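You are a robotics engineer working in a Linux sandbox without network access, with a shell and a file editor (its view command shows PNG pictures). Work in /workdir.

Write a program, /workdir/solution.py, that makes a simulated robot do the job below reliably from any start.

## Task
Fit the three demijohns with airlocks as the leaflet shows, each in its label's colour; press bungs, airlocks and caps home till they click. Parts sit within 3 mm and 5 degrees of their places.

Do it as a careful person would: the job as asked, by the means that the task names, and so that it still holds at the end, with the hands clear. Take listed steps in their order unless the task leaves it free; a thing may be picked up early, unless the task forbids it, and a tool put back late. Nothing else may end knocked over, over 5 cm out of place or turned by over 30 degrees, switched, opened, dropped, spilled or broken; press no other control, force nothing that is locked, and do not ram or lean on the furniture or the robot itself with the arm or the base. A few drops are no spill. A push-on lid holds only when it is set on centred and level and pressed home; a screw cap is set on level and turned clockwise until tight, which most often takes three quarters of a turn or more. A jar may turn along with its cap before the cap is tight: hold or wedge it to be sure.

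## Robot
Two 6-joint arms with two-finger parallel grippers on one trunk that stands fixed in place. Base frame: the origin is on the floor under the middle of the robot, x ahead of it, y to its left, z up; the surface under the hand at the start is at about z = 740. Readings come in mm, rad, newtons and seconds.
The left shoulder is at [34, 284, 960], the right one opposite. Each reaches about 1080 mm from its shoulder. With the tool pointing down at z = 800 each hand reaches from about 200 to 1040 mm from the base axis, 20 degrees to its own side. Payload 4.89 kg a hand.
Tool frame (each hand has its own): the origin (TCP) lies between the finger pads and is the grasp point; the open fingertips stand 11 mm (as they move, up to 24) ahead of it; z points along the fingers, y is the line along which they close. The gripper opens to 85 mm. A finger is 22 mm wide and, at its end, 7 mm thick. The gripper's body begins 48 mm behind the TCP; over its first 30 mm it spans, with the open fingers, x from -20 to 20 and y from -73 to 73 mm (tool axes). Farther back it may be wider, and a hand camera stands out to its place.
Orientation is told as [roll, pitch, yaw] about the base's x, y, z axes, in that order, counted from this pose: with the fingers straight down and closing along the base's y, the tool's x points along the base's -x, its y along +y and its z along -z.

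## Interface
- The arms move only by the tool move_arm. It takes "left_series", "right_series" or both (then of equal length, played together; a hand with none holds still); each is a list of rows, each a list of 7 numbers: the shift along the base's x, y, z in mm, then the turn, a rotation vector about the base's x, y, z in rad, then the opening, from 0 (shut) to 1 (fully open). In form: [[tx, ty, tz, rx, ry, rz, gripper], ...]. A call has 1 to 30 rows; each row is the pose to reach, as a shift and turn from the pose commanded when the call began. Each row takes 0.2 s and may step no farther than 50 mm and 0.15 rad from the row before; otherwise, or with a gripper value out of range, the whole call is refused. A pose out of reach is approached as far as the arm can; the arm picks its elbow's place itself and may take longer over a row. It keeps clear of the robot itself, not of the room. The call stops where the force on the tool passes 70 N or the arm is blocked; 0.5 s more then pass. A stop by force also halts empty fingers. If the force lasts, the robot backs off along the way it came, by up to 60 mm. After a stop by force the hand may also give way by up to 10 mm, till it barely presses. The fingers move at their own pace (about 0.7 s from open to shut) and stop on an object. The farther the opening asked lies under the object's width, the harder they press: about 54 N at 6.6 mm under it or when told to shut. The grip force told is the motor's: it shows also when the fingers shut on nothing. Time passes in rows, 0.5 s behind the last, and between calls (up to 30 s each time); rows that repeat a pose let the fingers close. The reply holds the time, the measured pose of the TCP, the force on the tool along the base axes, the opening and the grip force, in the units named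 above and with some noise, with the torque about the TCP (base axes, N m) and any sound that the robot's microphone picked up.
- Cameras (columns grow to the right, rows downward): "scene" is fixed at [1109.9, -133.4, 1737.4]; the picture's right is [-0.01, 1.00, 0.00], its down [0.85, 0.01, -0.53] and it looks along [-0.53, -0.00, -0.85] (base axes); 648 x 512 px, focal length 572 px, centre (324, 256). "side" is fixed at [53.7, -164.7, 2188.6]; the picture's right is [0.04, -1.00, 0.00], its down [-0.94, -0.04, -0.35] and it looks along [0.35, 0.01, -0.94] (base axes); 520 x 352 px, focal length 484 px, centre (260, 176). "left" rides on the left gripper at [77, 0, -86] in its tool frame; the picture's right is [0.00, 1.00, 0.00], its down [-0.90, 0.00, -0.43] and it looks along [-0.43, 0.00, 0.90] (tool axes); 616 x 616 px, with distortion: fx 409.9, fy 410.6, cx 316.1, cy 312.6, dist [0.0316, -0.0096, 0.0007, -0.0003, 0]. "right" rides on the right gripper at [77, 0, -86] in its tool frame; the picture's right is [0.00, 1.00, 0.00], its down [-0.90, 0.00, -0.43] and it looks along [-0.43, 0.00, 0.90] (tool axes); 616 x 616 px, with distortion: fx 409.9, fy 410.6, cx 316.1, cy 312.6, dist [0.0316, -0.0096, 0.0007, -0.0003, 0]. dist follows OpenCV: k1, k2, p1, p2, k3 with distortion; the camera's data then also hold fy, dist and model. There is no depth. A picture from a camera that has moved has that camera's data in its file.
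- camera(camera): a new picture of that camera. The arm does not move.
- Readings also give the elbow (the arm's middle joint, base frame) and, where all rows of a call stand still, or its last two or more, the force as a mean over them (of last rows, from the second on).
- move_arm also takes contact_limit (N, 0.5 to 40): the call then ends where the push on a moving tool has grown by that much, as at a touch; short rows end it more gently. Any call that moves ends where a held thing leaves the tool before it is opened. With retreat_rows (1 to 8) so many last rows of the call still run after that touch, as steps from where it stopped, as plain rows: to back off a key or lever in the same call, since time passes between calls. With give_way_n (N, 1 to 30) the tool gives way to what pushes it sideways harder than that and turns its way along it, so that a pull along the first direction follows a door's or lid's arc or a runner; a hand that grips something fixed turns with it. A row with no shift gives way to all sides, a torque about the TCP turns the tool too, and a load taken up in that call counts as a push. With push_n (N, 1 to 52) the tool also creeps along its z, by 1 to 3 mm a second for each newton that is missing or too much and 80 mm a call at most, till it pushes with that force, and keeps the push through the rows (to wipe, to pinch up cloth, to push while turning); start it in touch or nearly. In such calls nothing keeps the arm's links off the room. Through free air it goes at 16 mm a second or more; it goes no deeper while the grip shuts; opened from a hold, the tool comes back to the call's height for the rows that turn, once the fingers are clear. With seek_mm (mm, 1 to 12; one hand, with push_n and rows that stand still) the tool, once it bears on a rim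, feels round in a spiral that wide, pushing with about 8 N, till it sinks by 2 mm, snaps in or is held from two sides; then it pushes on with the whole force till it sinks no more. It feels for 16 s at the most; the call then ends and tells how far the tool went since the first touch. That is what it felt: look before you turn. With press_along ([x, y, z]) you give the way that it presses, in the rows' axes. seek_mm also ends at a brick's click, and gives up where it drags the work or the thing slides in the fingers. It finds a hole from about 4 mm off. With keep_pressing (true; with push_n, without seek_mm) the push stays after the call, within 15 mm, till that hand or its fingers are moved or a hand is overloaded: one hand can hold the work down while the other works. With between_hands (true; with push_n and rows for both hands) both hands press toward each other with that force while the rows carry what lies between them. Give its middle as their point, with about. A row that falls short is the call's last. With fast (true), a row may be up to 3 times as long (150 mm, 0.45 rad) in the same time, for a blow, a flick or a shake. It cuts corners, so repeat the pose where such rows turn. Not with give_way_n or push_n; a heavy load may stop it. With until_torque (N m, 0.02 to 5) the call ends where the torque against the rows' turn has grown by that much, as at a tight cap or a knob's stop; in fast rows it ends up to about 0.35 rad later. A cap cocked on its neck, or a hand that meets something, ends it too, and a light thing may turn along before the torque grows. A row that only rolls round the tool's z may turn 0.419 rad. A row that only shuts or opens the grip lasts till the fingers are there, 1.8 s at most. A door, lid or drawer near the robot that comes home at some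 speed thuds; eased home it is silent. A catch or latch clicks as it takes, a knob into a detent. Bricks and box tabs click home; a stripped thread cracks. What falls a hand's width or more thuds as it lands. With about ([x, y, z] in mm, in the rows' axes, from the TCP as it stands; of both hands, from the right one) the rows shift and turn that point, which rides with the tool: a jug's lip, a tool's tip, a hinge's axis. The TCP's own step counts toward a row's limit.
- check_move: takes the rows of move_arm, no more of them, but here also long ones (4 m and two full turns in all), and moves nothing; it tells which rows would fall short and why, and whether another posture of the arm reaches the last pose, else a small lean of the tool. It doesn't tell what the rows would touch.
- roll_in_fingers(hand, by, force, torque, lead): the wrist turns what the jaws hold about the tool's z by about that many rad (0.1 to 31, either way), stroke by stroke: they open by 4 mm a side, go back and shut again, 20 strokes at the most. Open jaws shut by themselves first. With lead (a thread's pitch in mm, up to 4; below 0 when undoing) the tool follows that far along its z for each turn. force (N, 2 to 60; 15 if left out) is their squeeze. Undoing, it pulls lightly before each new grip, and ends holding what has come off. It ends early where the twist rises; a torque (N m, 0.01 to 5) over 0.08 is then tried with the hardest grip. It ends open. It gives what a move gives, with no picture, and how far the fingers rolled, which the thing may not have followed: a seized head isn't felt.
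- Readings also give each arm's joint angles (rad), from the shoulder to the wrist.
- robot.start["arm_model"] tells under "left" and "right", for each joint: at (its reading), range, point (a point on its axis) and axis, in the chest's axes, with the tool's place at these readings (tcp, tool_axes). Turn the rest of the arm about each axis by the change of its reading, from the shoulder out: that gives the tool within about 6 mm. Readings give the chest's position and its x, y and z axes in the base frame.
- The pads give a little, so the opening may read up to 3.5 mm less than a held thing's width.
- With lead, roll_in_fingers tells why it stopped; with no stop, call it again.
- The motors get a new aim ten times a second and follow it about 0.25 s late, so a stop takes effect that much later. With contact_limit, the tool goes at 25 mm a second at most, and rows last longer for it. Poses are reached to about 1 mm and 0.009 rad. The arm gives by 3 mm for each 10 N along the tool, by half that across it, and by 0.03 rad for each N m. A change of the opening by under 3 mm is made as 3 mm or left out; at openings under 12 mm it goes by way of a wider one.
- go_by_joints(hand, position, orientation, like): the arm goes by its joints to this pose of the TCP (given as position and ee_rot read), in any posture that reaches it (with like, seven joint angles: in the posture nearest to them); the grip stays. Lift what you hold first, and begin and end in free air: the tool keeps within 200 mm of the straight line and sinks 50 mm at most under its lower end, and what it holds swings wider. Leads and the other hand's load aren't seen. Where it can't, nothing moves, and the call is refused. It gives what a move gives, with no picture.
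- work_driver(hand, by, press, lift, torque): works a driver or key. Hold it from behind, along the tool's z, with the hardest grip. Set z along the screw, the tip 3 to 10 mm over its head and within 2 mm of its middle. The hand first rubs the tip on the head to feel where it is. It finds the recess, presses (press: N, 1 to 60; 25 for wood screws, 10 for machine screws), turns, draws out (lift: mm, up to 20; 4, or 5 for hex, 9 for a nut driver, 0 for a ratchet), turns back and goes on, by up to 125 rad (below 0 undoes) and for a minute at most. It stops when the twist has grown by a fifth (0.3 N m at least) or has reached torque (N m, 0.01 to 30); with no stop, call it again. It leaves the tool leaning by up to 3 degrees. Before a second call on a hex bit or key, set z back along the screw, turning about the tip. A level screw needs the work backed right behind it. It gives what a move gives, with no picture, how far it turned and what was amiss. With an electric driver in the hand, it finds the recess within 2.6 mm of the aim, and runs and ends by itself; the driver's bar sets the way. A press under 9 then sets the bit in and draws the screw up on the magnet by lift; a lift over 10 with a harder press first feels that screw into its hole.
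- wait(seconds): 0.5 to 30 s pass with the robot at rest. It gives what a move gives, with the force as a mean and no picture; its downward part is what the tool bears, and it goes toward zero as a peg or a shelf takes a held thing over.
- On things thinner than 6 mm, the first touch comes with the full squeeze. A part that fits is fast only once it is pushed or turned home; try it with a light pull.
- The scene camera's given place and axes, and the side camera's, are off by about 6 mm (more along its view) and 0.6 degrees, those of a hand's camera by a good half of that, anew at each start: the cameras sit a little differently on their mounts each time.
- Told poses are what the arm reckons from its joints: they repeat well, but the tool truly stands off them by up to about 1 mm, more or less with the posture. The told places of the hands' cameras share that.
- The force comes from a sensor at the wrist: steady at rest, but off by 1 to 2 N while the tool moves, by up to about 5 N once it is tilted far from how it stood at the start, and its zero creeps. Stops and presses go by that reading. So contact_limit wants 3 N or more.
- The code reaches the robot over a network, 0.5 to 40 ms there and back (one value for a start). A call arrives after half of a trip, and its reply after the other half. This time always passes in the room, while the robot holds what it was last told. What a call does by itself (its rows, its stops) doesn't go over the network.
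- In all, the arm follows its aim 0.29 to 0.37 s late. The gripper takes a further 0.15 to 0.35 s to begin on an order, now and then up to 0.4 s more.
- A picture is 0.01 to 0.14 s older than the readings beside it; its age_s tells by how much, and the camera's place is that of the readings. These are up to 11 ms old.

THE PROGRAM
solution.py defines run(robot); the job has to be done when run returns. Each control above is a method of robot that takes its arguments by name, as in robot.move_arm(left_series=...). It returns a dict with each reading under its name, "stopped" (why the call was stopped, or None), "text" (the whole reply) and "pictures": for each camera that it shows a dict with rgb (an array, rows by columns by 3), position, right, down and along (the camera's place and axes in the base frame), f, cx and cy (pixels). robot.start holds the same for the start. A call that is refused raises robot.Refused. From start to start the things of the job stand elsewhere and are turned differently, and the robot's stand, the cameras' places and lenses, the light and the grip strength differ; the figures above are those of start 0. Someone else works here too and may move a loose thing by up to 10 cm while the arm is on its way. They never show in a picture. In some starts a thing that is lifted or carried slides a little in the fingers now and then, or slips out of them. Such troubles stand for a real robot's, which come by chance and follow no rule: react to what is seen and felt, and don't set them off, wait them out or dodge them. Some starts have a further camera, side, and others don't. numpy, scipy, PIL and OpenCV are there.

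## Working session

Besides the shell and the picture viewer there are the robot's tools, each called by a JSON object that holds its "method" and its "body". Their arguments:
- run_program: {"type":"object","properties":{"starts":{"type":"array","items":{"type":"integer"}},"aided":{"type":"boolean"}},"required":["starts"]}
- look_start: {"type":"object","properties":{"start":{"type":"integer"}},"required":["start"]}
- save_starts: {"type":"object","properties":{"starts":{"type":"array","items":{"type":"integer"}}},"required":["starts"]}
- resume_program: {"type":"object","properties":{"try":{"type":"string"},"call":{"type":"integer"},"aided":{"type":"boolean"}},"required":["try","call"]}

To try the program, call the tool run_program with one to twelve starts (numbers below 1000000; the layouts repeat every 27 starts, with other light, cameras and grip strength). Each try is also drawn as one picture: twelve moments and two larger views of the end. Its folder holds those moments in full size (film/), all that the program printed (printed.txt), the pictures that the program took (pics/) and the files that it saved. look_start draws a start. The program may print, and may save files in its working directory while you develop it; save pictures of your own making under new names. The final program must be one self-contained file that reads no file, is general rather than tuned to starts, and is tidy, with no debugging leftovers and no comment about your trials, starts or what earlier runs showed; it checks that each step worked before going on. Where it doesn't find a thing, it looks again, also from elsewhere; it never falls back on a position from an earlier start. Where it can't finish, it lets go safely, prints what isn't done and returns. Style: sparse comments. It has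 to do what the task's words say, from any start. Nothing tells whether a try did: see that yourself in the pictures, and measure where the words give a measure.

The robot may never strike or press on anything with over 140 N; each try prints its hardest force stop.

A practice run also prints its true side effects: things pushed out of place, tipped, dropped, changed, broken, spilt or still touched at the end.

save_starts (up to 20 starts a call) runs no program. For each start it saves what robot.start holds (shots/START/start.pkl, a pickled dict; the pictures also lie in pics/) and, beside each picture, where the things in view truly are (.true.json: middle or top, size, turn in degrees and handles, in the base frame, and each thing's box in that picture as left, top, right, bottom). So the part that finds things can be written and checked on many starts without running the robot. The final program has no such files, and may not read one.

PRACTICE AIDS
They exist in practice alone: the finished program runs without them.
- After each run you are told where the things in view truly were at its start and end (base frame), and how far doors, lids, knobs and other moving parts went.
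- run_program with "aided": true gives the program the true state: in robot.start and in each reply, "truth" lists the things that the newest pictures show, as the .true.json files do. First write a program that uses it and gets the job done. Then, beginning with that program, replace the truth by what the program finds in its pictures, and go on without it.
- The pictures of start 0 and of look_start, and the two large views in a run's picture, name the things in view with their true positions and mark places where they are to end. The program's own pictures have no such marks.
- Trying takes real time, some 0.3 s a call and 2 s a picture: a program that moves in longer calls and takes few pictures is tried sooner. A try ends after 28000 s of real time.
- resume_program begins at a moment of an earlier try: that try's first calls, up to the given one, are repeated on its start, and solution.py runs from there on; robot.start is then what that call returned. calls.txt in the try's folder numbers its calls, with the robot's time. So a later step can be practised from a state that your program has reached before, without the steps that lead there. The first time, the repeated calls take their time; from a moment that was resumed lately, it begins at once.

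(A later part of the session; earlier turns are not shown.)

```bash
cd /workdir; cat src/b_vision.py
```

```text
# ---------------------------------------------------------------- vision

def disc(radius):
    return cv2.getStructuringElement(cv2.MORPH_ELLIPSE, (2 * int(radius) + 1,) * 2)


def morph(mask, operation, radius):
    return cv2.morphologyEx(mask.astype(np.uint8), operation, disc(radius)) > 0


def sample(image, pixels):
    return cv2.remap(image, pixels.astype(np.float32), None, cv2.INTER_LINEAR)


def fill_hull(canvas, pixels, value=1):
    hull = cv2.convexHull(np.clip(pixels * 16, -1e5, 1e5).round().astype(np.int32))
    cv2.fillConvexPoly(canvas, hull, value, shift=4)
    return canvas


def told_pose(data):
    u, _, v = np.linalg.svd(np.stack([data['right'], data['down'], data['along']], 1))
    return np.array(data['position'], float), u @ v


def white_balance(rgb):
    """Gains that make the table grey."""
    smooth = cv2.GaussianBlur(rgb[:len(rgb) // 2].astype(np.float32), (0, 0), 3.0).reshape(-1, 3)
    value = smooth.max(1)
    dull = smooth[(value - smooth.min(1) < 0.25 * value) & (value < 190)]
    if len(dull) < 1000:
        return np.ones(3)
    ratio = np.median(dull / (dull.mean(1, keepdims=True) + 1e-3), axis=0)
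    return 1 / ratio


class Picture:
    """A picture of a hand's camera, with the pose of that hand."""

    def __init__(self, data, hand, opening):
        self.data, self.hand, self.opening = data, hand, opening
        self.size = np.array(data['rgb'].shape[1::-1])
        self.focal = np.array([data['f'], data.get('fy', data['f'])])
        self.middle = np.array([data['cx'], data['cy']])
        self.lens = np.array(data.get('dist', np.zeros(5)), float)
        self.told = told_pose(data)
        self.tool_axes = self.told[1] @ hand.mount[1].T
        self.tool_place = self.told[0] - self.tool_axes @ hand.mount[0]
        self.correct(hand.correction)
        self.parts = []

    def afresh(self):
        """The same picture without what has been worked out from its pixels."""
        picture = Picture(self.data, self.hand, self.opening)
        picture.parts = self.parts
        return picture

    def correct(self, correction):
        self.eye = self.told[0] + self.told[1] @ correction[:3]
        self.axes = self.told[1] @ turn(correction[3:])

    def project(self, points):
        local = (points - self.eye) @ self.axes
        flat = local[..., :2] / np.maximum(local[..., 2:], 1.0)
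        x, y = np.moveaxis(flat, -1, 0)
        k1, k2, p1, p2, k3 = self.lens
        r2 = np.minimum(x * x + y * y, 1.5)
        skew = np.stack([2 * p1 * x * y + p2 * (r2 + 2 * x * x), p1 * (r2 + 2 * y * y) + 2 * p2 * x * y], -1)
        bent = flat * (1 + r2 * (k1 + r2 * (k2 + r2 * k3)))[..., None] + skew
        return np.where(local[..., 2:] > 1.0, bent * self.focal + self.middle, -1e3)

    def on_level(self, pixel, z):
        flat = cv2.undistortPoints(((pixel - self.middle) / self.focal)[None, None], np.eye(3), self.lens)
        ray = self.axes @ np.append(flat, 1)
        return self.eye + ray * (z - self.eye[2]) / min(ray[2], -1e-3)

    @cached_property
    def gripper(self):
        """The fingers as solids; the pads keep their faces, so that a held part shows."""
        boxes = gripper_boxes(self.opening)[:-2]
        boxes[:2] = [Box(box.centre + 1.5 * Y * np.sign(box.centre[1]), box.axes, box.half + 1.5) for box in boxes[:2]]
        return [Box(self.tool_place + self.tool_axes @ box.centre, self.tool_axes @ box.axes, box.half)
                for box in boxes]

    def shows(self, points, solids, border=5):
        pixels = self.project(points)
        inside = ((pixels > border) & (pixels < self.size - 1 - border)).all(-1)
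        inside[inside] = ~hidden(points[inside], self.eye, solids)
        return inside

    def silhouette(self, solids, margin=0):
        canvas = np.zeros(self.size[::-1], np.uint8)
        for solid in solids:
            corners = solid.corners()
            corners = corners[(corners - self.eye) @ self.axes[:, 2] > 15]
            if len(corners) > 2:
                fill_hull(canvas, self.project(corners))
        return morph(canvas, cv2.MORPH_DILATE, margin)

    def clear_of(self, solids):
        return ~(self.silhouette(self.gripper, 4) | self.silhouette(solids, 2))

    @cached_property
    def rgb(self):
        return (self.data['rgb'] * self.hand.balance).astype(np.float32)

    @cached_property
    def hsv(self):
        smooth = cv2.GaussianBlur(self.rgb, (0, 0), 0.8)
        return cv2.split(cv2.cvtColor(smooth, cv2.COLOR_RGB2HSV))

    @cached_property
    def gradient(self):
        """Along columns and rows, for each colour, relative to the brightness."""
        smooth = cv2.GaussianBlur(self.rgb, (0, 0), 0.9)
        level = cv2.GaussianBlur(self.rgb.max(2), (0, 0), 8.0)[..., None] + 30
        return [cv2.Sobel(smooth, -1, dx, 1 - dx) / (8 * level) for dx in (1, 0)]

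    @cached_property
    def table(self):
        """Bare table top: wide, smooth, grey and fairly dark."""
        smooth = cv2.GaussianBlur(self.rgb, (0, 0), 2.0)
        value = smooth.max(2)
        log = np.log(smooth.mean(2) + 20)
        slope = np.hypot(cv2.Sobel(log, -1, 1, 0), cv2.Sobel(log, -1, 0, 1)) / 8
        plain = (slope < 0.018) & (value - smooth.min(2) < 0.1 * value + 3) & (value < 200)
        labels, count = ndimage.label(morph(plain & self.clear_of([]), cv2.MORPH_OPEN, 5))
        if not count:
            return plain & False
        index = np.arange(1, count + 1)
        area, level = np.bincount(labels.ravel())[1:], ndimage.mean(value, labels, index)
        usual = level[np.argmax(area / level ** 2)]
        return morph(np.isin(labels, index[(area > 600) & (level < 1.4 * usual)]), cv2.MORPH_DILATE, 3)

    @cached_property
    def masks(self):
        hue, saturation, value = self.hsv
        weight = cv2.resize(self.table.astype(np.float32), None, fx=0.125, fy=0.125, interpolation=cv2.INTER_AREA)
        small = cv2.resize(value * self.table, weight.shape[::-1], interpolation=cv2.INTER_AREA)
        ground = ((cv2.GaussianBlur(small, (0, 0), 4) + 0.1) / (cv2.GaussianBlur(weight, (0, 0), 4) + 1e-3))
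        ground = cv2.resize(ground, tuple(self.size))
        lit = value * saturation > 16
        return {'red': lit & (saturation > 0.42) & ((hue < 16) | (hue > 345)),
                'yellow': lit & (saturation > 0.5) & (hue > 38) & (hue < 68),
                'blue': lit & (saturation > 0.35) & (hue > 200) & (hue < 238),
                'white': (saturation < 0.22) & (value > 1.25 * ground + 12),
                'wood': lit & (saturation > 0.18) & (saturation < 0.65) & (hue > 18) & (hue < 48)}


class Fit(NamedTuple):
    thing: object
    support: float    # share of the edges in view that the picture bears out
    count: int


def twist(shift=(0, 0, 0), spin=(0, 0, 0)):
    return np.concatenate([shift, spin]).astype(float)


def edge_profiles(picture, points, tangents, reach):
    """Offsets across each edge, the strength of the picture's edges there, and the normals."""
    pixels = picture.project(points)
    along = unit(picture.project(points + 0.05 * tangents) - pixels)
    normals = along[:, ::-1] * [-1, 1]
    offsets = np.arange(-reach - 1, reach + 1.5, 1.0)
    places = pixels[:, None] + offsets[:, None] * normals[:, None]
    gx, gy = (sample(g, places) for g in picture.gradient)
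    across, lengthwise = (norm(gx * v[:, :1, None] + gy * v[:, 1:, None]) for v in (normals, along))
    before, here, after = across[:, :-2], across[:, 1:-1], across[:, 2:]
    peak = (here >= before) & (here > after) & (here > 1.8 * lengthwise[:, 1:-1])
    strength = peak * here ** 2 / (here ** 2 + 0.025 ** 2)
    fine = 0.5 * (after - before) / np.maximum(2 * here - before - after, 1e-6)
    return offsets[1:-1] + np.clip(fine, -0.5, 0.5), strength, normals


def fit_edges(picture, thing, pivot, motions, others=(), search=True):
    """Moves a model till its edges lie on the picture's.

    motions are twists about the pivot; the search goes up to once each of them, either way.
    """
    motions = np.array(motions)
    screens = picture.gripper + list(others)
    support, count = 0.0, 0
    for span in (1.0, 0.25) * search + (0, 0, 0):
        points, tangents = thing.edges(picture.eye)
        seen = picture.shows(points, screens + thing.solids())
        points, tangents, count = points[seen], tangents[seen], int(seen.sum())
        if count < 20:
            return Fit(thing, 0.0, count)
        flows = motions[:, None, :3] + np.cross(motions[:, None, 3:], points - pivot)
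        flows = (picture.project(points + 0.01 * flows) - picture.project(points)) * 100
        reach = int(min(span * norm(flows).sum(0).max(), 70)) + 3
        offsets, strength, normals = edge_profiles(picture, points, tangents, reach)
        effect = (flows * normals).sum(-1).T
        rows = np.arange(count)
        if span:
            sweep = span * np.percentile(abs(effect), 90, axis=0)
            ticks = np.clip(np.ceil(sweep), 1, 11).astype(int)
            while np.prod(2 * ticks + 1) > 40000:
                ticks[ticks.argmax()] -= 1
            width = 1.0 + 1.5 * (sweep / ticks).max()
            tent = -(np.arange(-int(width), int(width) + 1) / width) ** 2
            score = ndimage.grey_dilation(strength, structure=tent[None], mode='constant')
            trials = np.array(list(itertools.product(*[np.linspace(-span, span, 2 * t + 1) for t in ticks])))
            columns = np.clip((trials @ effect.T).round().astype(int) + reach, 0, 2 * reach)
            amount = trials[np.argmax(score[rows, columns].mean(1) - 0.01 * norm(trials))]
        else:
            best = np.argmax(strength / (1 + (offsets / 1.5) ** 2), axis=1)
            gap, trust = offsets[rows, best], strength[rows, best]
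            amount = np.zeros(len(motions))
            for _ in range(5):
                weight = trust / (1 + ((gap - effect @ amount) / 0.8) ** 2)
                amount = np.linalg.solve((effect.T * weight) @ effect + 4 * np.eye(len(motions)),
                                         (effect.T * weight) @ gap)
            support = float(np.mean(trust * (abs(gap - effect @ amount) < 1.5)))
        move = amount @ motions
        thing = thing.moved(move[:3], move[3:], pivot)
    return Fit(thing, support, count)


def refine_resting(picture, part, others):
    motions = [twist(X * 4), twist(Y * 4)]
    if part.propped:
        motions += [twist(unit(part.centre - picture.eye) * 8)] + [twist(spin=0.17 * v) for v in crosswise(part.axis)]
    elif part.lying:
        motions += [twist(spin=Z * 0.15)]
    return fit_edges(picture, part, part.centre, motions, others)


def rest_poses(colour, kinds, strays):
    """Groups of parts in the poses in which they can rest, likeliest first; strays may rest in any pose."""
    around = [heading(a) for a in np.arange(24) * np.pi / 12]
    anyhow = [heading(2.4 * i) * np.sqrt(1 - z * z) + Z * z for i, z in enumerate(np.linspace(1, -1, 140))]
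    groups = [[(kind, Z) for kind in ('collar', 'bung', 'float', 'cap')],
              [('airlock', axis) for axis in around],
              [('airlock', Z), ('airlock', -Z), ('bung', -Z)],
              [(kind, axis) for kind in ('collar', 'float', 'cap') for axis in around[:12]],
              [('bung', unit(axis + Z * 0.48)) for axis in around], [('bung', axis) for axis in around]]
    groups = [[Part(kind, colour, Z, axis) for kind, axis in group if kind in kinds] for group in groups]
    return groups + [[Part(kind, colour, Z, axis, propped=True) for axis in anyhow
                      if axis[2] > -0.1 or kind in ('bung', 'airlock')] for kind in strays]


def match_blob(picture, colour, spot, clear, poses):
    """Each of the posed parts where its silhouette best explains the colour round a spot."""
    view = unit(spot - picture.eye)
    frame = np.array(crosswise(view))
    span, size = 76, 46
    ticks = np.arange(-span, span + 1.0)
    pixels = picture.project(spot + np.stack(np.meshgrid(ticks, ticks), -1) @ frame)
    paint, bright, known = (sample(m.astype(np.float32), pixels)
                            for m in (picture.masks[colour] & clear, picture.masks['white'] & clear, clear))

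    def flatten(points):
        rays = points - picture.eye
        return (rays * (norm(spot - picture.eye) / (rays @ view))[:, None]) @ frame.T + size

    def draw(points):
        canvas = fill_hull(np.zeros((2 * (2 * size + 1),) * 2, np.uint8), 2 * flatten(points) + 0.5)
        return cv2.resize(canvas.astype(np.float32), None, fx=0.5, fy=0.5, interpolation=cv2.INTER_AREA)

    def overlap(image, template):
        return cv2.matchTemplate(image, template, cv2.TM_CCORR)

    for pose in poses:
        part = pose.resting_at(spot)
        kind, axis, tubes = part.kind, part.axis, part.solids()
        body = np.max([draw(t.corners()) for t in tubes[:2]], axis=0)
        if kind == 'collar':
            body -= np.min([draw(end) for end in tubes[0].ends(tubes[0].inner)], axis=0)
        rim = cv2.dilate(body, disc(7)) - cv2.dilate(body, disc(1))
        pale = 0 * body
        if kind == 'airlock':
            cup, mouth, pipe = (draw(p) for p in (tubes[2].corners(), tubes[2].ends(tubes[2].inner)[1], tubes[3].corners()))
            veil = np.maximum(cup - mouth, pipe) * (axis @ view < 0)
            rim, body, pale = rim * (1 - cup), body * (1 - veil), 0.35 * cup * (1 - body) * part.lying
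        elif kind == 'float':    # only what faces up is bright for certain
            end = draw(tubes[0].ends(tubes[0].outer)[int(axis @ view < 0)])
            lit = body - end if part.lying else end
            body, pale = lit, 0.2 * (body - lit)
        shown = overlap(known, body + pale)
        score = (overlap(paint, body) + overlap(bright, pale)) / (shown + overlap(paint, rim) + 1e-3)
        share = np.minimum(shown / (body + pale).sum(), overlap(known, rim) / (rim.sum() + 1e-3) + 0.1)
        share = np.minimum(share, overlap(known, body) / (body.sum() + 1e-3))
        score *= 0.93 * share if part.upset else 0.5 + 0.5 * share
        row, column = np.unravel_index(score.argmax(), score.shape)
        ray = part.centre + (np.array([column, row]) - (span - size)) @ frame - picture.eye
        centre = picture.eye + ray * (part.centre[2] - picture.eye[2]) / ray[2]
        yield replace(part, centre=centre, score=float(score[row, column]))


def identify(picture, colour, spot, clear, groups, screens, doubt):
    """The fit that best explains a blob by both silhouette and edges, or None.

    The first group holds what is known to lie there; in doubt, only that can end the search early.
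    """
    best, merit = None, 0.95
    for poses in groups:
        parts = sorted(match_blob(picture, colour, spot, clear, poses), key=lambda part: -part.score)
        for part in parts[:6 if doubt else 3]:
            if part.score > max(0.56 if doubt else 0.66, parts[0].score - 0.1):
                fit = refine_resting(picture, part, screens)
                value = part.score + 0.8 * fit.support - 0.1 * part.propped + 0.05 * (poses is groups[0])
                if value > merit and -6 < fit.thing.altitude < 35:
                    best, merit = fit, value
        if best and best.thing.score > 0.8 and best.thing.score + best.support > 1.55 and (poses is groups[0] or not doubt):
            break
    return best


def stands_on_table(picture, part, clear, share):
    """Whether that share of the surroundings is table top, which sets a part off from its print on the leaflet."""
    _, saturation, _ = picture.hsv
    outline = picture.silhouette(part.solids())
    away = cv2.distanceTransform((~outline).astype(np.uint8), cv2.DIST_L2, 3)
    away *= norm(part.centre - picture.eye) / picture.focal[0]
    ring = (away > 4) & (away < 12) & clear
    grey = ring & (saturation < 0.25) & ~picture.masks['white']
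    return grey.sum() > share * ring.sum() and (picture.table & (away < 25)).any()


def find_parts(picture, screens, wanted, known, strays):
    """The loose parts that a picture shows; wanted tells the kinds for each colour, strays the names of fallen parts."""
    clear = picture.clear_of(screens)
    off_table = cv2.distanceTransform((~picture.table).astype(np.uint8), cv2.DIST_L2, 3)
    found = []
    for colour, kinds in wanted.items():
        mask = picture.masks[colour]
        if colour == 'white':
            clear = clear & ~picture.silhouette([s for part in found for s in part.solids()], 3)
        waiting = morph(mask & clear, cv2.MORPH_OPEN, 1)
        for _ in range(40):
            count, labels, stats, middles = cv2.connectedComponentsWithStats(waiting.astype(np.uint8))
            if count < 2:
                break
            blob = 1 + np.argmax(stats[1:, cv2.CC_STAT_AREA])
            spot = picture.on_level(middles[blob], TABLE + 15)
            distance = norm(spot - picture.eye)
            used, scale = labels == blob, distance / picture.focal[0]
            area = used.sum() * scale ** 2
            if 150 < area < 9000 and distance < 720 and spot[0] > 250 and off_table[used].min() * scale < 22:
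                hints = [part for part in known if part.colour == colour and norm(part.centre - spot) < 45]
                fallen = [kind for kind in kinds if f'{colour} {kind}' in strays]
                fit = identify(picture, colour, spot, clear, [hints] + rest_poses(colour, kinds, fallen), screens, bool(fallen))
                if fit:
                    part, support, _ = fit
                    covered = picture.silhouette(part.solids(), 3)
                    if (support > 0.25 and (covered & used).sum() > 0.25 * used.sum()
                            and stands_on_table(picture, part, clear, 0.7 if part.upset and not fallen else 0.45)):
                        part = replace(part, score=max(part.score, (part.score + support) / 2))
                        found.append(right_way_round(picture, part, screens, known))
                        used, clear = covered, clear & ~(covered & mask)
            waiting &= ~used
    return found


def colour_share(picture, part, screens):
    """How much of a part's outline shows its colour; None where the picture can't tell."""
    points = part.edges(picture.eye)[0]
    points = points[~hidden(points, picture.eye, part.solids())]
    seen = picture.shows(points, picture.gripper + screens)
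    if seen.mean() < 0.35:
        return None
    mask = picture.masks[part.colour] | picture.masks['white'] & (part.kind == 'airlock')
    mask = morph(mask, cv2.MORPH_DILATE, 3).astype(np.float32)
    return float(sample(mask, picture.project(points[seen])[None]).mean())


def is_seated(picture, stand, kind, colour):
    """Whether the picture shows a part on its seat; a float's top is plain white, an empty cup is not."""
    seat = stand.seat(kind, colour)
    if kind != 'float':
        return (colour_share(picture, seat, stand.without(kind, colour).solids()) or 0) > 0.6
    points = np.concatenate([circle(seat.at(seat.shape.length), Z, radius)[0] for radius in (3, 6)])
    low, high = np.percentile(sample(picture.rgb, picture.project(points)[None]).min(-1), (15, 85))
    return picture.shows(points, picture.gripper).all() and low > max(0.86 * high, 110)


def roughness(picture, part, screens):
    """How much relief the end that faces the camera shows; None where the picture can't tell."""
    outward = part.axis * np.sign((picture.eye - part.centre) @ part.axis)
    face = part.centre + outward * part.shape.length / 2
    ticks = np.linspace(-1, 1, 25)
    grid = np.stack(np.meshgrid(ticks, ticks), -1)
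    points = face + 0.82 * part.shape.radius * grid @ np.array(crosswise(part.axis))
    inside = norm(grid) <= 1
    seen = picture.shows(points[inside], picture.gripper + screens)
    if not seen.all() or norm(face - picture.eye) > 420 or unit(picture.eye - face) @ outward < 0.3:
        return None
    shade = np.log(sample(cv2.GaussianBlur(picture.rgb.mean(2), (0, 0), 1.2), picture.project(points)) + 10)
    smooth = cv2.GaussianBlur(shade * inside, (0, 0), 2.5) / (cv2.GaussianBlur(1.0 * inside, (0, 0), 2.5) + 1e-6)
    return float(np.std((shade - smooth)[inside]))


def right_way_round(picture, part, screens, known=()):
    """Caps and floats have the same outline either way round, but their foot is hollow."""
    if part.kind not in ('cap', 'float'):
        return part
    relief = roughness(picture, part, screens)
    note('relief', picture, part, relief)
    if relief is None:
        reverse = any(str(p) == str(part) and norm(p.centre - part.centre) < 25 and p.axis @ part.axis < -0.5
                      for p in known)
    else:
        reverse = (relief > 0.05) == ((picture.eye - part.centre) @ part.axis > 0)
    return replace(part, axis=-part.axis) if reverse else part


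def track_stand(picture, stand, pivot, others=(), reach=5.0):
    return fit_edges(picture, stand, pivot, [twist(X * reach), twist(Y * reach), twist(spin=Z * reach / 200)], others)


def find_stand(pictures):
    """Looks for the three coloured bands in a row; gives a rough stand, or None."""
    step = 5.0
    spots = table_grid(np.arange(350, 1100, step), np.arange(-650, 550, step))
    evidence = {colour: np.zeros(spots.shape[:2], np.float32) for colour in COLOURS}
    for picture in pictures:
        facing = unit((picture.eye - spots) * [1, 1, 0])
        sideways = np.cross(Z, facing)
        layers = np.dstack([picture.masks[c] for c in COLOURS]).astype(np.float32)
        votes = 0
        for angle, (height, weight) in itertools.product(np.linspace(-0.9, 0.9, 7),
                                                         ((16, 1), (26, 1), (36, 1), (50, -1), (-8, -1))):
            radial = np.cos(angle) * facing + np.sin(angle) * sideways
            votes = votes + weight * sample(layers, picture.project(spots + 53 * radial + Z * height)) / 21
        for i, colour in enumerate(COLOURS):
            evidence[colour] = np.maximum(evidence[colour], votes[..., i])
    best = (0.25, None)
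    for yaw, colours in itertools.product(np.radians(np.arange(-60, 61, 2)), itertools.permutations(COLOURS)):
        offset = np.round(heading(yaw + np.pi / 2)[:2] * Stand.SPACING / step).astype(int)
        score = np.cbrt(np.prod([np.roll(evidence[c], (1 - i) * offset, (0, 1))
                                 for i, c in enumerate(colours)], axis=0))
        index = np.unravel_index(score.argmax(), score.shape)
        if score[index] > best[0]:
            best = (score[index], Stand(spots[index], yaw, colours))
    return best[1]


def calibrate(sightings):
    """The correction to a camera's told pose that makes its (picture, part) sightings agree."""
    anchors, rows = [], []
    for picture, part in sightings:
        top = part.at(part.shape.length)
        same = [i for i, (name, place) in enumerate(anchors) if name == str(part) and norm(place - top) < 25]
        if not same:
            anchors.append((str(part), top))
        rows.append((picture, same[0] if same else len(anchors) - 1, picture.project(top)))
    places = np.array([place for _, place in anchors])
    scale = np.array([1, 1, 1, 0.002, 0.002, 0.002])

    def misses(values):
        shifted = places + np.pad(values[6:].reshape(-1, 2), ((0, 0), (0, 1)))
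        for picture in {row[0] for row in rows}:
            picture.correct(values[:6] * scale)
        return np.concatenate([values[:6] * 0.05] + [p.project(shifted[i]) - pixel for p, i, pixel in rows])

    values = np.zeros(6 + 2 * len(anchors))
    for loss in ('soft_l1', 'cauchy'):
        values = least_squares(misses, values, loss=loss, f_scale=0.7).x
    return values[:6] * scale, float(np.median(abs(misses(values)[6:])))
```

```bash
cd /workdir; cat src/c_hand.py; cat src/z_dev.py
```

```text
# ---------------------------------------------------------------- one arm with its gripper and camera

class Hand:
    def __init__(self, robot, side):
        start = robot.start
        self.robot, self.side = robot, side
        self.arm = Kinematics(start['arm_model'][side], np.array(start['chest position']))
        self.read(start)
        data = start['pictures'][side]
        eye, axes = told_pose(data)
        self.mount = ((eye - self.place) @ self.axes, self.axes.T @ axes)
        self.balance = white_balance(data['rgb'])
        self.correction = np.zeros(6)
        self.first_picture = Picture(data, self, self.opening)
        self.parked = self.posture    # where the arm stands while the other one works
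        self.asked = min(self.opening, WIDEST)
        self.held = None    # a part, in the tool frame
        self.clicked = False

    def read(self, reply):
        self.place = np.array(reply[f'{self.side}_position'], float)
        self.axes = Rotation.from_euler('xyz', reply[f'{self.side}_ee_rot']).as_matrix() @ DOWN
        self.opening = reply[f'{self.side}_grip_width']
        self.grip = reply[f'{self.side}_finger_force']

    @property
    def posture(self):
        return self.arm.inverse(self.place, self.axes)[0]

    @property
    def load(self):
        return self.held.carried_to(self.place, self.axes)

    def grips(self):
        return self.grip > 4

    def picture(self):
        return Picture(self.robot.camera(camera=self.side)['pictures'][self.side], self, self.opening)

    def play(self, poses, **options):
        """Goes through (place, axes) poses; tells whether a touch ended the move."""
        while poses:
            rows = [np.concatenate([place - self.place, turn_between(self.axes, axes), [self.asked / WIDEST]])
                    for place, axes in poses[:30]]
            rows = list(itertools.takewhile(lambda row: norm(row[3:6]) < 2.2, rows))
            try:
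                reply = self.robot.move_arm(**{f'{self.side}_series': np.array(rows).tolist()}, **options)
            except self.robot.Refused as refusal:
                raise Setback(f'a move was refused: {refusal}') from None
            self.read(reply)
            self.clicked |= bool(re.search(r'heard:.*(snap|click)', reply['text']))
            if self.held and not self.grips():
                raise Setback(f'the {self.held} is not in the fingers')
            stopped = reply['stopped'] or ''
            if 'as was asked' in stopped:
                return True
            if 'left the tool' in stopped and not self.held:    # the fingertips have come off what they pressed
                poses = poses[np.argmin([norm(place - self.place) for place, _ in poses]):]
                continue
            if stopped:
                raise Setback(stopped.split(';')[0])
            if 'push_n' not in options and norm(self.place - poses[len(rows) - 1][0]) > 8:
                raise Setback(f'the {self.side} hand fell short')
            poses = poses[len(rows):]
        return False

    def straight(self, places, axes=None, step=30.0):
        """Poses along straight lines through the places; the tool turns on the first."""
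        axes = self.axes if axes is None else axes
        poses, spin = [], turn_between(axes, self.axes)
        for start, end in zip([self.place, *places], places):
            count = int(max(norm(end - start) / step, norm(spin) / 0.1)) + 1
            poses += [(end + left * (start - end), turn(left * spin) @ axes) for left in np.arange(count)[::-1] / count]
            spin = 0 * spin
        return poses

    def glide(self, places, axes=None, step=30.0):
        poses = self.straight(places, axes, step)
        self.play(poses + poses[-1:])

    def creep(self, places, axes=None, step=30.0, limit=7.0):
        """Moves slowly and stops at a touch; tells whether there was one."""
        return self.play(self.straight(places, axes, step), contact_limit=limit)

    def settle(self, place, axes):
        for _ in range(2):
            if norm((place - self.place)[:2]) < 0.6 and norm(turn_between(self.axes, axes)) < 0.02:
                break
            self.glide([place], axes, step=4.0)

    def open_to(self, width):
        self.asked = float(np.clip(width, 0, WIDEST))
        self.play([(self.place, self.axes)])

    def push_down(self, force, **options):
        with suppress(Setback):    # however a push ends, the click and the height tell how it went
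            self.play([(self.place, self.axes)] * 5, push_n=force, press_along=[0, 0, -1], **options)
            self.play([(self.place, self.axes)] * 5, push_n=4, press_along=[0, 0, -1])


# ---------------------------------------------------------------- DEV
import pickle, time, traceback
np.set_printoptions(precision=1, suppress=True, linewidth=200)
DROPS = 2
class Spy:
    def __init__(s, robot):
        s.robot, s.start, s.Refused = robot, robot.start, robot.Refused
        s.calls = s.pics = 0; s.truth = {}; s.clock = 0; s.last = robot.start; s.log = open('log.txt', 'w'); s.T = robot.start.get('truth'); s.t0 = time.time(); s.inside = 0
        s.tape('start', {}, robot.start)
    def say(s, *a):
        print(f'[{s.calls} p{s.pics} {s.clock:.0f}s]', *a, file=s.log, flush=True)
    def sabotage(s, kw):
        if not DROPS or not JOB.busy.held or len(kw) > 1: return False
        if not hasattr(s, 'rng'):
            s.rng = np.random.default_rng(int(abs(s.start['left_position'][0] * 1000 + s.start['right_position'][1] * 10)) + DROPS)
            s.plan = {int(i): int(s.rng.integers(0, 4)) for i in s.rng.choice(15, 4, replace=False)}
        n = len(JOB.scene.stand.fitted); (key, rows), = kw.items()
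        if n not in s.plan or len(rows) < 3 or np.abs(np.array(rows)[-1, :3]).max() < 20: return False
        s.plan[n] -= 1 + (JOB.last_way.places[-1][2] > 850 and len(rows) > 6 and norm(JOB.last_way.places[0] - JOB.busy.place) > 60) * 9
        if s.plan[n] >= 0: return False
        del s.plan[n]
        i = int(s.rng.integers(0, len(rows) - 1)); w = (JOB.busy.held.width + 14) / 85
        tail = (rows[i:i + 5] + rows[-1:] * 5)[:5]
        kw[key] = (rows[:i] + [r[:6] + [w] for r in tail + tail[-1:] * 2])[:30]
        s.say('DROP', JOB.busy.held, 'row', i, 'of', len(rows), 'at', JOB.busy.place + rows[min(i + 2, len(rows) - 1)][:3])
        return True
    def move_arm(s, **kw):
        s.sabotage(kw)
        t = time.time(); r = s.robot.move_arm(**kw); s.inside += time.time() - t; s.calls += 1; s.clock = r['clock']; s.last = r
        s.tape('move', kw, r)
        extra = [l for l in r['text'].split('\n') if not l.startswith(('left', 'right', 'chest', 'clock', 'truth', 'stops so far', 'hardest press'))]
        if extra: s.say('   .', ' | '.join(extra)[:230])
        return r
    def camera(s, **kw):
        t = time.time(); r = s.robot.camera(**kw); s.inside += time.time() - t; s.calls += 1; s.pics += 1; s.T = r.get('truth')
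        s.tape('camera', kw, r)
        return r
    def tape(s, what, kw, r):
        r = dict(r); r['pictures'] = {k: {a: b for a, b in v.items() if a != 'rgb'} for k, v in r.get('pictures', {}).items()}
        with open('tape.pkl', 'ab') as f: pickle.dump((what, kw, r), f)
SPY = JOB = None
def true_of(part):
    if not SPY.T: return None
    c = [t for t in SPY.T if t['name'].endswith(part.kind) and (part.kind == 'float' or t['name'].startswith(part.colour))]
    return min(c, key=lambda t: norm(t['centre'] - part.centre)) if c else None
def vs(part):
    t = true_of(part)
    return '' if t is None else f"err {part.centre - t['centre']} tilt {np.degrees(angle_between(part.axis, Z)):.0f}/{t['tilt']}"
def vs_stand(st):
    t = [t for t in SPY.T or [] if 'stand' in t['name']]
    return f"{st.centre[:2]} {np.degrees(st.yaw):.1f}" + (f" err {(st.centre - t[0]['centre'])[:2]} {np.degrees(st.yaw) - t[0]['yaw'] - 90:.1f}" if t else '')
def keep(tag, picture, thing):
    h = picture.hand
    state = dict(tag=tag, data={k: v for k, v in picture.data.items() if k != 'rgb'}, side=h.side, opening=picture.opening, mount=h.mount, balance=h.balance, correction=h.correction,
                 thing=dict(vars(thing)), held=h.held and dict(vars(h.held)), stand=JOB.scene.stand and dict(vars(JOB.scene.stand)), loose=[dict(vars(p)) for p in JOB.scene.loose], truth=SPY.T, pic=SPY.pics)
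    with open('states.pkl', 'ab') as f: pickle.dump(state, f)
def note(tag, *a):
    say = SPY.say
    if tag in ('stand', 'found', 'mouth'):
        keep(tag, a[0], a[1].thing)
        if a[1].count > 20: say(tag, a[0].hand.side, f'{a[1].support:.2f}/{a[1].count}', vs_stand(a[1].thing))
    elif tag == 'hold':
        p, f = a; keep(tag, p, f.thing); h = f.thing.seen_from(p.tool_place, p.tool_axes); o = p.hand.held
        say(tag, f'{f.support:.2f}/{f.count}', 'moved', h.centre - o.centre, f'{np.degrees(np.cross(o.axis, h.axis)[1]):.1f}deg', vs(f.thing), 'w', p.hand.opening, p.hand.grip)
    elif tag == 'at grasp':
        p, f, share = a; keep(tag, p, f.thing); say(tag, f'{f.support:.2f}/{f.count}', share and round(share, 2), f.thing.centre, vs(f.thing))
    elif tag in ('grasp', 'seat', 'lay'):
        w = a[0]; g = JOB.scene.clearance(w.hand, w.places[-1][None], w.axes, w.opening, ignore=a[1] if len(a) > 1 else None, tips=tag != 'seat')[0]
        say(tag, w.hand.side, w.places[-1], 'hover', w.places[0] - w.places[-1], 'z', w.axes[:, 2] * 10, 'x', w.axes[:, 0] * 10, f'gap {g:.0f}', 'held', w.held.centre, w.then, vs(a[1]) if len(a) > 1 else '')
    elif tag == 'relief':
        p, part, r = a; t = true_of(part)
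        if r is not None:
            keep(tag, p, part)
            if r > 0.03 or part.upset or t and t['tilt'] > 20: say(tag, part, f'{r:.3f}', f'dist {norm(p.eye - part.centre):.0f}', vs(part))
    elif tag == 'straight':
        p, f, bare, seat = a; keep(tag, p, f.thing); t = true_of(seat); ts = [t for t in SPY.T or [] if 'stand' in t['name']]
        say(tag, seat, f'{f.support:.2f}/{f.count}', 'off', f.thing.centre - seat.centre, f'bare {bare.support:.2f}/{bare.count}', vs_stand(bare.thing), vs(f.thing))
    elif tag == 'calibrated':
        say(tag, a[0].side, a[0].correction[:3], np.degrees(a[0].correction[3:]) * 10, a[1:])
    elif tag == 'aimed':
        say(tag, 'off', (a[0].place - a[1]))
    elif tag in ('descended', 'pushed', 'touched', 'pressed'):
        h = a[0]; say(tag, *[round(float(v), 1) for v in a[1:]], 'click' * h.clicked, 'F', SPY.last[h.side + '_ft_force'], 'w', h.opening, h.grip)
    elif tag == 'step':
        if a == (STEPS[0], JOB.scene.stand.colours[0]):
            r = JOB.scene.room; say('room far', r.far, 'right', r.right, 'leaflet', r.leaflet_front, 'missing', dict(JOB.missing()))
            for p in JOB.scene.loose: say('    ', p, p.centre, round(p.score, 2), 'UPSET' * p.upset)
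            im = np.dstack([r.fields[..., i] < 0 for i in range(3)]).astype('u1') * 200 + r.bare[..., None].astype('u1') * 55
            cv2.imwrite('room.png', cv2.resize(im, None, fx=2, fy=2, interpolation=0))
        say('=====', *a, f'real {time.time() - SPY.t0:.0f} in robot {SPY.inside:.0f}')
    else:
        say(tag, *a)
_print = print
def print(*a, **kw):
    if 'file' not in kw and SPY: SPY.say('!!!', *a)
    _print(*a, **kw)
def run(robot):
    global SPY, JOB
    SPY = Spy(robot)
    JOB = Job(SPY)
    try:
        JOB.work()
        JOB.finish()
    except Exception:
        print(traceback.format_exc(limit=-3)[-900:])
    print(f'calls {SPY.calls} pics {SPY.pics} clock {SPY.clock:.0f} real {time.time() - SPY.t0:.0f} in robot {SPY.inside:.0f}')
```

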